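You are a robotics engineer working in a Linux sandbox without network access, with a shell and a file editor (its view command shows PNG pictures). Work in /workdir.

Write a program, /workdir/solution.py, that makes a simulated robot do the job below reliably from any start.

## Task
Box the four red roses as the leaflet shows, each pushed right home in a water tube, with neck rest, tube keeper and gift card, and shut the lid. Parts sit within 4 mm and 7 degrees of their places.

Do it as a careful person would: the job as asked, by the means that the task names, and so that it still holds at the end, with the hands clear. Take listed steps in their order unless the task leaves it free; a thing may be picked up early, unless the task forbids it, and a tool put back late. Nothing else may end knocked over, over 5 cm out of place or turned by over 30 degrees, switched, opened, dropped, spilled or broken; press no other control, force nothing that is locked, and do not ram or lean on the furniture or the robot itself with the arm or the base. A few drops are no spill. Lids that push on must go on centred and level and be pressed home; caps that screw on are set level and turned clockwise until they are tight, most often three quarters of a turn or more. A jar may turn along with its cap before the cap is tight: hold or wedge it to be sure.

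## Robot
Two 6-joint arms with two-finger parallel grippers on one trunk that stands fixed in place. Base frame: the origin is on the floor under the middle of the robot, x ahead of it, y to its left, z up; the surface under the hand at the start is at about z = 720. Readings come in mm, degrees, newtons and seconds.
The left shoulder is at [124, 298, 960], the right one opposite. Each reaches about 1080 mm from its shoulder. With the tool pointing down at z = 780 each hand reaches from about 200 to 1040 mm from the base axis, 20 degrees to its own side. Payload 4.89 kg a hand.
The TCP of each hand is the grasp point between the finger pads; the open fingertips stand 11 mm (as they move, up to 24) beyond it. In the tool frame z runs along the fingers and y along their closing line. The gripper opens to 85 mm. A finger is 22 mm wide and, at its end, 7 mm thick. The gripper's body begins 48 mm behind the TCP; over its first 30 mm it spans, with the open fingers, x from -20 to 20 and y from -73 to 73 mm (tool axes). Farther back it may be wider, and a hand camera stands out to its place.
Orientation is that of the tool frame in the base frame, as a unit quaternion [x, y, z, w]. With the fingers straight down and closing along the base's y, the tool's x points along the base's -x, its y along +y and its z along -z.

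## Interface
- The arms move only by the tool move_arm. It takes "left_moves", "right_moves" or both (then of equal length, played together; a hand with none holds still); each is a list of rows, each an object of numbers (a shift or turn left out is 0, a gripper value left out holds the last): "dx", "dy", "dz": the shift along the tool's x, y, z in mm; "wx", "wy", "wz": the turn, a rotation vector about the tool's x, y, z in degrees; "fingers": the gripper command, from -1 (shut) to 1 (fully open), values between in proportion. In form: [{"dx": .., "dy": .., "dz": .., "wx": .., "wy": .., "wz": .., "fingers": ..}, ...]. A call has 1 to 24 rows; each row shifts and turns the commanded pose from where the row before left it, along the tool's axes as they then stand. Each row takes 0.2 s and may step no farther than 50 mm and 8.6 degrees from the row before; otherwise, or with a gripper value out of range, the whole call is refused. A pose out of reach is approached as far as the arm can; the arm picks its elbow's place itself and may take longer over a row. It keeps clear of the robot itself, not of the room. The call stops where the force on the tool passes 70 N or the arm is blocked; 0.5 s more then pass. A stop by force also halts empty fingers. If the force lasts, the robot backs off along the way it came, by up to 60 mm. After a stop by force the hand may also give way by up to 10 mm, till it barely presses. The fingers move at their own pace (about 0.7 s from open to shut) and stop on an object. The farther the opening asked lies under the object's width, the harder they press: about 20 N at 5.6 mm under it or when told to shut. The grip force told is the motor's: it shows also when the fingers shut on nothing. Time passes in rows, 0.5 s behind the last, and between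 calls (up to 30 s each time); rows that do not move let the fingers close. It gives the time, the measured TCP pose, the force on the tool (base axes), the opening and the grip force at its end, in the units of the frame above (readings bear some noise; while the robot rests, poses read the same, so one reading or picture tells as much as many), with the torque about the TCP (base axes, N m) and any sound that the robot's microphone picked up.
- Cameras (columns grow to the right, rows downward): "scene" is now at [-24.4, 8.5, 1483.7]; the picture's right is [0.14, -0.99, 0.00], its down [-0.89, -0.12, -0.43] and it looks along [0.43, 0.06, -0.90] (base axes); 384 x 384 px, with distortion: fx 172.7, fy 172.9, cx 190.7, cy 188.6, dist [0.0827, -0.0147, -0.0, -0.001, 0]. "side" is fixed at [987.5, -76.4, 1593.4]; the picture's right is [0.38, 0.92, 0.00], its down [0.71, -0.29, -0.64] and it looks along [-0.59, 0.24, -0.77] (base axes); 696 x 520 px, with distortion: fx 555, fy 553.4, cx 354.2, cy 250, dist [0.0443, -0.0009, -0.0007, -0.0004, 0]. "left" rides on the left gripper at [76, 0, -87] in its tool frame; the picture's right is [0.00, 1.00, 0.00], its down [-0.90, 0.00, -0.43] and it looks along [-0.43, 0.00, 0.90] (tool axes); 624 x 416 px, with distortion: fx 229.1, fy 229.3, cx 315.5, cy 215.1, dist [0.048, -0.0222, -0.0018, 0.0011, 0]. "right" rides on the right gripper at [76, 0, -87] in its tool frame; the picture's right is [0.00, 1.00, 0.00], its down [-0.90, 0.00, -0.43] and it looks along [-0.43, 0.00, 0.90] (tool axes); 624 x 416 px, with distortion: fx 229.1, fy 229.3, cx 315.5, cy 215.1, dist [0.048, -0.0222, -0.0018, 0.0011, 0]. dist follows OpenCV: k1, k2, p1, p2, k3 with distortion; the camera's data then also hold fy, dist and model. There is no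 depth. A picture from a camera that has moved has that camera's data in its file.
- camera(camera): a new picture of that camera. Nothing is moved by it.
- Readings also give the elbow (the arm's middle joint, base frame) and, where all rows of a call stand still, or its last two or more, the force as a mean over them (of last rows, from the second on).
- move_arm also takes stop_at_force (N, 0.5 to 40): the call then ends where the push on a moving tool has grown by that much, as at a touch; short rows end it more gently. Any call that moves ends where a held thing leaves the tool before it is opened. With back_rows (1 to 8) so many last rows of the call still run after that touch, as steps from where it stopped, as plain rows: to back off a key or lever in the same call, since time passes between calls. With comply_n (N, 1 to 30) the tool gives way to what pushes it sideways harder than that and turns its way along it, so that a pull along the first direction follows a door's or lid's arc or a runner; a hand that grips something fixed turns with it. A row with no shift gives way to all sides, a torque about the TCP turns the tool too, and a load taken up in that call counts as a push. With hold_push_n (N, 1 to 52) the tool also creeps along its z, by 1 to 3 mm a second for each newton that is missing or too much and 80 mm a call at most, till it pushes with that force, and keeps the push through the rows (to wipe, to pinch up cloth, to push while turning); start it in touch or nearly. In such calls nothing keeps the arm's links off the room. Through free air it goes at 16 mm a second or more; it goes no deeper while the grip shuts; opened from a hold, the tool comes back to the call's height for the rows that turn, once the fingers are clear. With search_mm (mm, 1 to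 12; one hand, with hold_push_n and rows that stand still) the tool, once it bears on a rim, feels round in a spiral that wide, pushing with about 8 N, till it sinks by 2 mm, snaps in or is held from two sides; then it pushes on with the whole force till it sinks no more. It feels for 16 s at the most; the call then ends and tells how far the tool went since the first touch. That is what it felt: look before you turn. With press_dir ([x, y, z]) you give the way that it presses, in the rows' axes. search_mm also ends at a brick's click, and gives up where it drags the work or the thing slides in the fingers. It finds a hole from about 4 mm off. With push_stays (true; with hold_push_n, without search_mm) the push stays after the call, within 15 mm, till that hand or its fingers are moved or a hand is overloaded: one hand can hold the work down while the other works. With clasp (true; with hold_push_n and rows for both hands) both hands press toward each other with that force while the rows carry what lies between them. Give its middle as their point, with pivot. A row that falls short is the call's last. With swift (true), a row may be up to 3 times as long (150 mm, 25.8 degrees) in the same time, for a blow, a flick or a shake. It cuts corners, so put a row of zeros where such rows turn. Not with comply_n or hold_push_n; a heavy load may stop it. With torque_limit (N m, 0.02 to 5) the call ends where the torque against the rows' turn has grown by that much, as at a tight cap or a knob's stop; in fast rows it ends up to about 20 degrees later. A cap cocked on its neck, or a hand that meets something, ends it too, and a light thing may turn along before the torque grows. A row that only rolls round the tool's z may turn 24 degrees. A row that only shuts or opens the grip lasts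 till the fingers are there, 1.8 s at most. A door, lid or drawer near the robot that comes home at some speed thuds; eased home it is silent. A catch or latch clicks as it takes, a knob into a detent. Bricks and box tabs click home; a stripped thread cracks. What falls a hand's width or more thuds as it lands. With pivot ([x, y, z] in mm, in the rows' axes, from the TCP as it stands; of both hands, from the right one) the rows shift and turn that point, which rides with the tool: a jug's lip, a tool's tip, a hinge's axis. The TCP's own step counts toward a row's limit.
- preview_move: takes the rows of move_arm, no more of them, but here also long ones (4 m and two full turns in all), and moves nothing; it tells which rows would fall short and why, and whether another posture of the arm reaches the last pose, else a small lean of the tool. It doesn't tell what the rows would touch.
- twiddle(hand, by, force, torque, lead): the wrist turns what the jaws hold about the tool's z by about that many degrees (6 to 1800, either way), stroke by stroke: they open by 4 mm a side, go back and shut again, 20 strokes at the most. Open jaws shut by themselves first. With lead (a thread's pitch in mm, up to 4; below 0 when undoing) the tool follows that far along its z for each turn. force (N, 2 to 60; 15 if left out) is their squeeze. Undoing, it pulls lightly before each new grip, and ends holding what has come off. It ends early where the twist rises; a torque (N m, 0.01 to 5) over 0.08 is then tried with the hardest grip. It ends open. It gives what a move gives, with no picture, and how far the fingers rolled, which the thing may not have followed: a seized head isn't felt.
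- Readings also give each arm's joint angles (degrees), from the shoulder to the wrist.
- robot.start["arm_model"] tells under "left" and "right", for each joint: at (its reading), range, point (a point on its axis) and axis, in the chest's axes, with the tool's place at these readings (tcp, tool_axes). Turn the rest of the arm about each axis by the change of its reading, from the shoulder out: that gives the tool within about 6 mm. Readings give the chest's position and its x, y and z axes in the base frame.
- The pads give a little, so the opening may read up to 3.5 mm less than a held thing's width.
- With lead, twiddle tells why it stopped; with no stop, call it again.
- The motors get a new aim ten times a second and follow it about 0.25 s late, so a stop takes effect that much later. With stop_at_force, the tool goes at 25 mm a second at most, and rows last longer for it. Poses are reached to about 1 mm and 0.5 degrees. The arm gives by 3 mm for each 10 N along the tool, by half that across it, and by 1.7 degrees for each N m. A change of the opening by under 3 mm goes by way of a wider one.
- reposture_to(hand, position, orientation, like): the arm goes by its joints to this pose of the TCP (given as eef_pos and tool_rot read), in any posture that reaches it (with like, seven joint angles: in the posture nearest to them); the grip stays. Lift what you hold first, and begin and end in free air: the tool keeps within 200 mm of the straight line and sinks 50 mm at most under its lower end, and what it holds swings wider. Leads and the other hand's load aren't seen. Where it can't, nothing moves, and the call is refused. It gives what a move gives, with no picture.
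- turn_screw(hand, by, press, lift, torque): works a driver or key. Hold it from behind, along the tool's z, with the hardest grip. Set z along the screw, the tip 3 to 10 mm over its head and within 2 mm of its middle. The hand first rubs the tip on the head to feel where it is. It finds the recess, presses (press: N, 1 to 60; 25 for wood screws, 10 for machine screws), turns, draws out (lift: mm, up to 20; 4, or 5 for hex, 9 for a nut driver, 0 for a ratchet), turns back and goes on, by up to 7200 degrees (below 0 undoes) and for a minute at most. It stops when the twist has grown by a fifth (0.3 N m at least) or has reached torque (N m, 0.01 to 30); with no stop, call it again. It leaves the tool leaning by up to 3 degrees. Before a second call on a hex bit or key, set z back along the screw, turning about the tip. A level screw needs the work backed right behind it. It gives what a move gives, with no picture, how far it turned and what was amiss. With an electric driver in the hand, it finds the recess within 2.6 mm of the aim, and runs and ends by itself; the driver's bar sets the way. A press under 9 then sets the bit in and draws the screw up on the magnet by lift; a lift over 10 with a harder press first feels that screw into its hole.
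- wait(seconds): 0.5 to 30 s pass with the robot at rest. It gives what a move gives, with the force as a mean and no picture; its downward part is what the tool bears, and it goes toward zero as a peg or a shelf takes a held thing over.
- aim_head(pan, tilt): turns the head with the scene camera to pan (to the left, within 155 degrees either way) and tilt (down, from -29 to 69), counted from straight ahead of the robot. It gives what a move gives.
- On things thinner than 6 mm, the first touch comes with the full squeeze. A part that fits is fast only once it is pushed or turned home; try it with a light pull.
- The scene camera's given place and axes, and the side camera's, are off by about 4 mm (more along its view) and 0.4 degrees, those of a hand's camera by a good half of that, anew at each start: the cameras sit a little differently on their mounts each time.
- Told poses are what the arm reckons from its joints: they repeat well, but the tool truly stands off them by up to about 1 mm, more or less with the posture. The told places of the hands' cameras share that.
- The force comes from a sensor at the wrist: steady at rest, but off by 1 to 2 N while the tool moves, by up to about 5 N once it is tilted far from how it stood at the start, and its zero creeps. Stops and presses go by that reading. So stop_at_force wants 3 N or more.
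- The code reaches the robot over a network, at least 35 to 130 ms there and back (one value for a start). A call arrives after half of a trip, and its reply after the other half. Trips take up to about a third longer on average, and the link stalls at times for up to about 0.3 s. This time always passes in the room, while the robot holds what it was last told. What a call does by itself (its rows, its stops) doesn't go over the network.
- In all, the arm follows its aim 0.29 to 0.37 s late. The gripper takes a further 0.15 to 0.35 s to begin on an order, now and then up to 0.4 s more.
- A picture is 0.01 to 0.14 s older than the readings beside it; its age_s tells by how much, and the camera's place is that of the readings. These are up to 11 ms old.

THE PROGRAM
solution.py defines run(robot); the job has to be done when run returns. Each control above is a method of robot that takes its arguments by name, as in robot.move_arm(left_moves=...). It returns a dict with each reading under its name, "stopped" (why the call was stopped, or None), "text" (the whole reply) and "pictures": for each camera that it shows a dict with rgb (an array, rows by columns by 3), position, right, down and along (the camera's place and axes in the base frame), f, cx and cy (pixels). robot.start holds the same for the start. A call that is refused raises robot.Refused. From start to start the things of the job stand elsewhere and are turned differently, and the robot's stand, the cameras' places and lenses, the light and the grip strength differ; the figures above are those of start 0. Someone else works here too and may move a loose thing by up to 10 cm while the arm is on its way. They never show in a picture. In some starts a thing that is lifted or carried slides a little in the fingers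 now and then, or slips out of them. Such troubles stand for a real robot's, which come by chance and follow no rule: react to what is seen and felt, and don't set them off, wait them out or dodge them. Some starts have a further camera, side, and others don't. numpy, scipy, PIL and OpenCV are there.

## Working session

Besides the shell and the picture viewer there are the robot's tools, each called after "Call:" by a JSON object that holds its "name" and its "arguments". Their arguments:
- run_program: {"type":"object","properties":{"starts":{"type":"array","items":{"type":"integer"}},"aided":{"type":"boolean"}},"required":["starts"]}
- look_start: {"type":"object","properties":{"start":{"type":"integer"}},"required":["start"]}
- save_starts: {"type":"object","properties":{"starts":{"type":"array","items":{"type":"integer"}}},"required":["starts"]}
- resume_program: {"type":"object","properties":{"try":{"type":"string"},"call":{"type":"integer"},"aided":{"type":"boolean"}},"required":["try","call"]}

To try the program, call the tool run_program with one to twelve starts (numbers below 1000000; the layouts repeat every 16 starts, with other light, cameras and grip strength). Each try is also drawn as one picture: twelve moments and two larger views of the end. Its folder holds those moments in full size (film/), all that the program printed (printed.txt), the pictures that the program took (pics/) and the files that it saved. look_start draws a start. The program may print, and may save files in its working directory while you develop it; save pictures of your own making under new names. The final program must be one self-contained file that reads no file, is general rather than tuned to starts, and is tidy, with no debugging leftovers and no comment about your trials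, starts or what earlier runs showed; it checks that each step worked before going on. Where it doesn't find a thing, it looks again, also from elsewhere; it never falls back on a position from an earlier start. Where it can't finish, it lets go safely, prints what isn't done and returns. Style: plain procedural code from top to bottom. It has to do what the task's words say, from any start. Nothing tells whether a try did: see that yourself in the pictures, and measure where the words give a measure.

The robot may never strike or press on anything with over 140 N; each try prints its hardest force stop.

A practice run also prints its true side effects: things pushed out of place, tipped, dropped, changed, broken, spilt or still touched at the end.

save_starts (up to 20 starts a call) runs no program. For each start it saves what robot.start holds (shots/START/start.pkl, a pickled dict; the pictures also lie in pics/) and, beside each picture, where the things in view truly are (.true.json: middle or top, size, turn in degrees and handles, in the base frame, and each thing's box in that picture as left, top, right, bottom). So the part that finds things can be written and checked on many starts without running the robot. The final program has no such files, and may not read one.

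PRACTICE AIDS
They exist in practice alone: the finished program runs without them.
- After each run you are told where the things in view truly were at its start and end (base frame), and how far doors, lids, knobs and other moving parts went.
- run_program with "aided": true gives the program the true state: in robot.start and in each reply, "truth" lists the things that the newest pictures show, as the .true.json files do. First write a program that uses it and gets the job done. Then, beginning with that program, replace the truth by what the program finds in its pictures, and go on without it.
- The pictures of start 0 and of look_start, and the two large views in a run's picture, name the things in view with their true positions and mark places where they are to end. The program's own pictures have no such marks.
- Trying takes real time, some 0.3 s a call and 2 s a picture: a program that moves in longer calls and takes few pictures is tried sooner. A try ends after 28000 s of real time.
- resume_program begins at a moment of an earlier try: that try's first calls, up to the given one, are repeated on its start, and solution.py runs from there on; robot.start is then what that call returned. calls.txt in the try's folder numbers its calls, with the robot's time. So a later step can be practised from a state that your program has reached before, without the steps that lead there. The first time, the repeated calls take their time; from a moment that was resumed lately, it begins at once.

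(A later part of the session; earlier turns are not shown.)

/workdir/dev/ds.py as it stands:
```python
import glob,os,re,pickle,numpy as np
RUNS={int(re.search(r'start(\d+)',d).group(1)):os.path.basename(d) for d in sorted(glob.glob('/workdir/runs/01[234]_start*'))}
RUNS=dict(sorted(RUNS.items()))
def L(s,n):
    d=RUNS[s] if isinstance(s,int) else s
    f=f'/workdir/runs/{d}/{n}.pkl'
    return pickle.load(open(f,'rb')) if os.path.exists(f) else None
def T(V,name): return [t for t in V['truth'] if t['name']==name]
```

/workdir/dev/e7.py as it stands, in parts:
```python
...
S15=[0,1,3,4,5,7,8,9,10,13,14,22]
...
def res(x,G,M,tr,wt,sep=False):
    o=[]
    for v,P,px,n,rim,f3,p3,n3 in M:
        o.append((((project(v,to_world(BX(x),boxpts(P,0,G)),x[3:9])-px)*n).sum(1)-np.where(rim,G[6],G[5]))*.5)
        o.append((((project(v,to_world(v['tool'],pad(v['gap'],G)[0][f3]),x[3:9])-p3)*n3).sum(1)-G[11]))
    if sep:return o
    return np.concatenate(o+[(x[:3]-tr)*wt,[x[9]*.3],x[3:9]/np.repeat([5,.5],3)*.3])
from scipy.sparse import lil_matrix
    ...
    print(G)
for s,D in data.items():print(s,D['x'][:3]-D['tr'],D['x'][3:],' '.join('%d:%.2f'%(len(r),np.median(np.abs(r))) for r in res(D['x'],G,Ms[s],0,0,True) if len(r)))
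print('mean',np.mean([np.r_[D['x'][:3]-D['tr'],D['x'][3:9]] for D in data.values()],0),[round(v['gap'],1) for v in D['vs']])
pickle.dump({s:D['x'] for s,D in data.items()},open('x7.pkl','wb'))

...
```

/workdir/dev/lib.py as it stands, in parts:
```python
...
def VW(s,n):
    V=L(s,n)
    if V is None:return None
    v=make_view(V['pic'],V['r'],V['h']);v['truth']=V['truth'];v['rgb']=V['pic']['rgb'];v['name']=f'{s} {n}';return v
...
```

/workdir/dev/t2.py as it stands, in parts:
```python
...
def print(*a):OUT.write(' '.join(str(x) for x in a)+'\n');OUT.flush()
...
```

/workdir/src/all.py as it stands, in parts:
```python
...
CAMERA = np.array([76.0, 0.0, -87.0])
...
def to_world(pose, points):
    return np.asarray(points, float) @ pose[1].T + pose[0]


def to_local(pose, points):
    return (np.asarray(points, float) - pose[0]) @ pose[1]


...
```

View /workdir/pics/a.png

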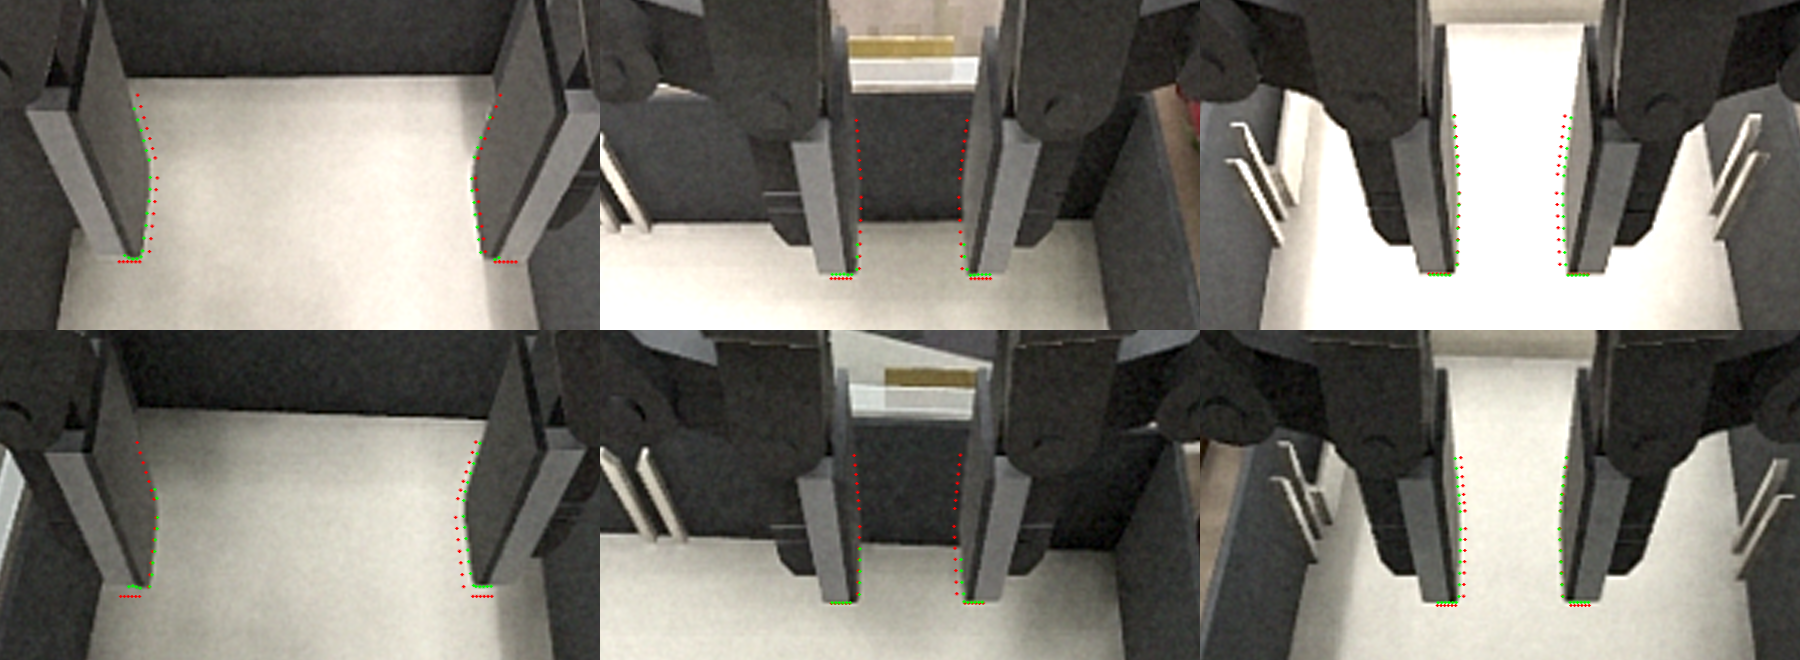

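```bash
cd /workdir/dev; python -c "
from lib import *
for s in (3,4,22):
  for n in ['sv_c','calC','calA','calD','calB','front','roses','rack']:
    v=VW('015_start%d'%s,n);d=v['eye']-to_world(v['tool'],CAMERA);A=v['axes']@v['tool'][1]
    print(s,n,'local',to_local(v['tool'],v['eye']),'base',d,np.degrees(A[2]-[-.43,0,.903]),np.degrees(A[0,0]), L('015_start%d'%s,n)['r']['right_tool_rot'])
"
```

```text
3 sv_c local [ 75.1   -0.41 -86.94] base [ 0.89 -0.4  -0.18] [-0.12  0.08 -0.07] 0.02591704161750378 [-0.002, 0.998, -0.001, -0.067]
3 calC local [ 75.2   -0.43 -86.7 ] base [ 0.8  -0.43 -0.31] [-0.11  0.03 -0.06] 0.0001737833144063187 [0.0, 1.0, 0.001, -0.004]
3 calA local [ 75.1   0.5 -86.6] base [ 0.5 -0.9 -0.4] [0.03 0.1  0.  ] 0.001450086794383399 [0.707, 0.707, 0.0, 0.0]
3 calD local [ 75.18  -0.38 -86.85] base [ 0.82 -0.37 -0.14] [-0.09  0.02 -0.05] -0.05129973993552738 [-0.001, 1.0, 0.001, 0.003]
3 calB local [ 76.04  -0.53 -86.79] base [ 0.53 -0.05 -0.21] [-0.07 -0.1  -0.04] -0.03891186256895256 [-0.705, 0.709, -0.001, -0.001]
3 front local [ 75.13  -0.31 -86.86] base [ 0.68 -0.31 -0.55] [-0.15  0.03 -0.08] 0.04009479995486316 [-0.003, 0.966, -0.002, -0.259]
3 roses local [ 74.97  -0.32 -86.78] base [ 0.97 -0.32 -0.4 ] [-0.12  0.09 -0.07] -6.498132025175049e-05 [0.003, 0.996, 0.001, -0.089]
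3 rack local [ 75.07  -0.28 -86.69] base [ 0.82 -0.28 -0.54] [-0.14  0.01 -0.08] -0.009952832558982489 [-0.001, 0.992, 0.001, -0.129]
4 sv_c local [ 75.69  -0.7  -87.01] base [ 0.3  -0.7  -0.03] [-0.03 -0.02 -0.03] -0.0951057193330979 [0.0, 0.998, 0.0, -0.069]
4 calC local [ 76.43  -0.03 -86.75] base [-0.43 -0.03 -0.25] [-0.02 -0.04 -0.02] 0.0006790445449279247 [0.0, 1.0, 0.001, 0.001]
4 calA local [ 75.33  -0.52 -87.22] base [-0.52 -0.67  0.22] [-0.03 -0.09 -0.02] -0.04803352292500639 [0.707, 0.708, -0.002, 0.001]
4 calD local [ 76.45  -0.47 -86.49] base [-0.45 -0.47 -0.5 ] [-0.04  0.02 -0.03] -0.08052437082340458 [0.0, 1.0, -0.001, -0.002]
4 calB local [ 76.08   0.86 -86.61] base [-0.86 -0.08 -0.39] [-0.07 -0.07 -0.04] -0.07343094656214719 [-0.706, 0.708, 0.0, 0.001]
4 front local [ 75.78   0.01 -86.56] base [-0.04  0.01 -0.49] [ 0.04 -0.04  0.01] -0.09356478728624151 [0.001, 0.966, 0.002, -0.26]
4 roses local [ 76.39  -0.43 -86.63] base [-0.44 -0.43 -0.3 ] [ 0.06 -0.02  0.02] -0.045907323217916615 [0.0, 0.996, 0.002, -0.084]
4 rack local [ 76.42  -0.3  -86.51] base [-0.53 -0.3  -0.36] [-0.05 -0.05 -0.04] -0.10720246556819554 [-0.003, 0.991, -0.002, -0.134]
22 sv_c local [ 76.36   0.39 -86.5 ] base [-0.42  0.39 -0.45] [0.06 0.07 0.02] -0.02666973363724642 [0.001, 0.998, -0.002, -0.066]
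22 calC local [ 76.22   0.15 -86.74] base [-0.22  0.15 -0.25] [-0.03  0.03 -0.02] -0.039932159131067235 [0.001, 1.0, 0.0, -0.003]
22 calA local [ 76.05  -0.72 -86.68] base [-0.72  0.05 -0.31] [-0.01 -0.04 -0.01] -0.061258161345018096 [0.705, 0.709, 0.0, -0.002]
22 calD local [ 76.48   0.54 -86.74] base [-0.48  0.54 -0.25] [-0.03 -0.02 -0.02] -0.02685383226960966 [0.004, 1.0, 0.002, -0.001]
22 calB local [ 75.5    0.77 -86.6 ] base [-0.77  0.5  -0.4 ] [-0.06 -0.01 -0.04] -0.0755967774511082 [0.708, -0.706, 0.001, -0.001]
22 front local [ 76.12   0.41 -86.18] base [-0.52  0.4  -0.65] [ 0.    0.03 -0.01] -0.07476168050644236 [-0.005, 0.966, -0.001, -0.259]
22 roses local [ 76.32   0.63 -86.28] base [-0.44  0.63 -0.66] [0.07 0.01 0.02] -0.09628377218207802 [0.003, 0.996, -0.003, -0.087]
22 rack local [ 76.38   0.72 -86.54] base [-0.48  0.72 -0.34] [ 0.03 -0.02  0.  ] -0.10545810348003781 [-0.001, 0.992, 0.001, -0.13]
```

```bash
cd /workdir/dev; python - <<'E'
s=open('e7.py').read()
s=s[:s.index('for s in (3,4,22)')]
s=s.replace("data={}","""_VW=VW
AX=np.mean([(lambda v:v['axes']@v['tool'][1])(_VW('015_start%d'%s,'calC')) for s in S15],0);u_,_,v_=np.linalg.svd(AX);AX=u_@v_;print(AX.round(5).tolist())
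def VW(s,n):
    v=_VW(s,n);v['d']=v['eye']-to_world(v['tool'],CAMERA);v['eye']=to_world(v['tool'],CAMERA)
    if sys.argv[1]=='A':v['axes']=AX@v['tool'][1].T
    return v
data={}""").replace("[x[9]*.3]","[x[9]*1.]").replace("(5,3,2)","(4,2)").replace("'x7.pkl'","'x8.pkl'").replace("print(s,D['x'][:3]-D['tr'],","print(s,D['vs'][1]['d'],D['x'][:3]-D['tr'],").replace("'%d:%.2f'%(len(r),np.median(np.abs(r)))","'%.2f'%(np.median(np.abs(r)))")
open('e8.py','w').write(s)
E
python e8.py A > A.txt & python e8.py B > B.txt; wait; cat A.txt; tail -14 B.txt
```

```text
[[-0.00014, 1.0, 0.0005], [-0.90272, 9e-05, -0.43023], [-0.43023, -0.00051, 0.90272]]
[180.18  80.93 182.93  83.7    4.32  -0.01  -0.63   9.78  22.    16.55  -0.09   0.03  -0.5    7.  ]
[179.93  80.9  182.7   83.7    4.27   0.    -0.57   9.77  21.92  16.52  -0.1    0.04  -0.5    7.  ]
0 [ 0.28  1.   -0.45] [ 0.43  0.11 -0.11] [-0.24 -1.69 -3.77 -0.07  0.08  0.05 -0.18] 0.10 0.06 0.07 0.09 0.07 0.05 0.07 0.06
1 [ 0.95  0.6  -0.  ] [-0.51 -0.34  0.14] [-0.22  0.94  3.47  0.16  0.32  0.04 -0.53] 0.13 0.18 0.08 0.19 0.10 0.09 0.12 0.08
3 [ 0.8  -0.43 -0.31] [ 0.62 -0.57 -0.08] [ 2.47  0.11  1.77 -0.17  0.06 -0.11  0.53] 0.09 0.07 0.14 0.18 0.10 0.10 0.08 0.12
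4 [-0.43 -0.03 -0.25] [ 0.28 -0.35  0.26] [ 1.9  -0.2  -5.22  0.18  0.33  0.09  0.55] 0.14 0.09 0.10 0.12 0.15 0.10 0.07 0.14
5 [ 0.3   0.77 -0.4 ] [-0.88  0.51  0.89] [ 0.64  1.43 -1.95  0.03  0.21  0.08 -0.16] 0.16 0.09 0.07 0.24 0.12 0.20 0.05 0.12
7 [ 0.1  -0.96 -0.1 ] [-0.27  0.4   0.12] [-0.36  1.22  3.94  0.12 -0.1  -0.45  0.19] 0.12 0.05 0.10 0.20 0.09 0.11 0.07 0.06
8 [ 0.75  0.05 -0.3 ] [-0.67 -0.66  0.03] [-0.2   1.59  1.94 -0.11  0.24  0.05  0.22] 0.16 0.14 0.08 0.10 0.08 0.14 0.07 0.07
9 [ 0.33  0.47 -0.65] [-0.98 -0.89 -0.41] [ 0.79  2.44 -2.8  -0.21  0.17 -0.28  0.97] 0.06 0.10 0.09 0.12 0.07 0.09 0.08 0.09
10 [-0.35  0.6  -0.1 ] [-0.18 -0.6  -0.08] [-0.32  0.84 -5.98  0.07  0.38  0.13  0.69] 0.05 0.09 0.06 0.14 0.12 0.08 0.06 0.11
13 [ 0.45 -0.68 -0.09] [-1.23 -0.29  0.32] [-1.29  0.03  4.04 -0.17  0.15 -0.06 -0.33] 0.14 0.09 0.17 0.17 0.11 0.11 0.09 0.06
14 [ 1.08 -0.1  -0.15] [-0.61 -0.8   0.04] [ 0.79  1.73 -7.65 -0.1  -0.01  0.03  0.64] 0.07 0.06 0.05 0.07 0.08 0.12 0.06 0.14
22 [-0.22  0.15 -0.25] [-0.03  0.71  0.07] [ 0.65  0.2   6.01 -0.09  0.14  0.17  0.48] 0.08 0.06 0.04 0.14 0.09 0.07 0.06 0.10
mean [-0.34 -0.23  0.1   0.38  0.72 -0.52 -0.03  0.17 -0.02] [85.1, 40.3, 60.5, 20.3, 20.3]
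[179.83  80.75 182.81  83.72   4.8    0.01  -0.54   9.75  22.08  16.6   -0.06   0.02  -0.42   7.  ]
0 [ 0.28  1.   -0.45] [ 0.47  0.32 -0.24] [-0.07 -2.02 -3.97 -0.11 -0.04  0.21 -0.1 ] 0.07 0.06 0.07 0.10 0.08 0.16 0.07 0.11
1 [ 0.95  0.6  -0.  ] [-0.71 -0.64 -0.03] [-0.16  0.08  2.5  -0.18  0.27  0.09  0.29] 0.09 0.08 0.19 0.23 0.07 0.24 0.13 0.13
3 [ 0.8  -0.43 -0.31] [ 1.07 -0.31 -0.15] [ 2.72  0.11  2.3  -0.11 -0.03 -0.09 -0.03] 0.06 0.07 0.09 0.52 0.11 0.22 0.06 0.15
4 [-0.43 -0.03 -0.25] [ 0.22 -0.14  0.28] [ 1.93 -0.39 -5.16  0.16  0.36  0.05  0.41] 0.09 0.08 0.10 0.12 0.09 0.06 0.07 0.16
5 [ 0.3   0.77 -0.4 ] [-0.66  0.69  0.64] [ 1.26  0.82 -2.48 -0.14 -0.06  0.31  0.17] 0.09 0.07 0.15 0.16 0.10 0.12 0.08 0.17
7 [ 0.1  -0.96 -0.1 ] [-0.3   0.23  0.11] [-0.39  1.06  3.84  0.13 -0.12 -0.35  0.13] 0.09 0.07 0.13 0.20 0.09 0.24 0.07 0.09
8 [ 0.75  0.05 -0.3 ] [-0.36 -0.26 -0.14] [ 0.13  1.12  1.9  -0.28  0.08  0.27  0.22] 0.05 0.06 0.05 0.18 0.06 0.14 0.07 0.22
9 [ 0.33  0.47 -0.65] [-0.93 -0.58 -0.41] [ 0.99  2.27 -2.69 -0.27  0.04 -0.31  0.67] 0.06 0.08 0.09 0.20 0.06 0.11 0.07 0.13
10 [-0.35  0.6  -0.1 ] [-0.05 -0.97 -0.28] [-0.23  0.62 -6.3  -0.02  0.35  0.28  0.75] 0.11 0.08 0.15 0.31 0.08 0.27 0.05 0.12
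13 [ 0.45 -0.68 -0.09] [-1.53 -0.62  0.31] [-1.2  -0.3   3.51 -0.3   0.08 -0.14  0.09] 0.09 0.06 0.14 0.51 0.12 0.11 0.09 0.20
14 [ 1.08 -0.1  -0.15] [-0.6  -0.95  0.12] [ 0.71  1.15 -7.76 -0.27  0.04 -0.15  0.63] 0.07 0.05 0.12 0.08 0.07 0.28 0.06 0.25
22 [-0.22  0.15 -0.25] [-0.07  0.84  0.04] [ 0.84 -0.19  5.82 -0.2   0.06  0.13  0.54] 0.07 0.09 0.06 0.17 0.10 0.13 0.07 0.15
mean [-0.29 -0.2   0.02  0.54  0.36 -0.71 -0.13  0.09  0.03] [85.1, 40.3, 60.5, 20.3, 20.3]
```

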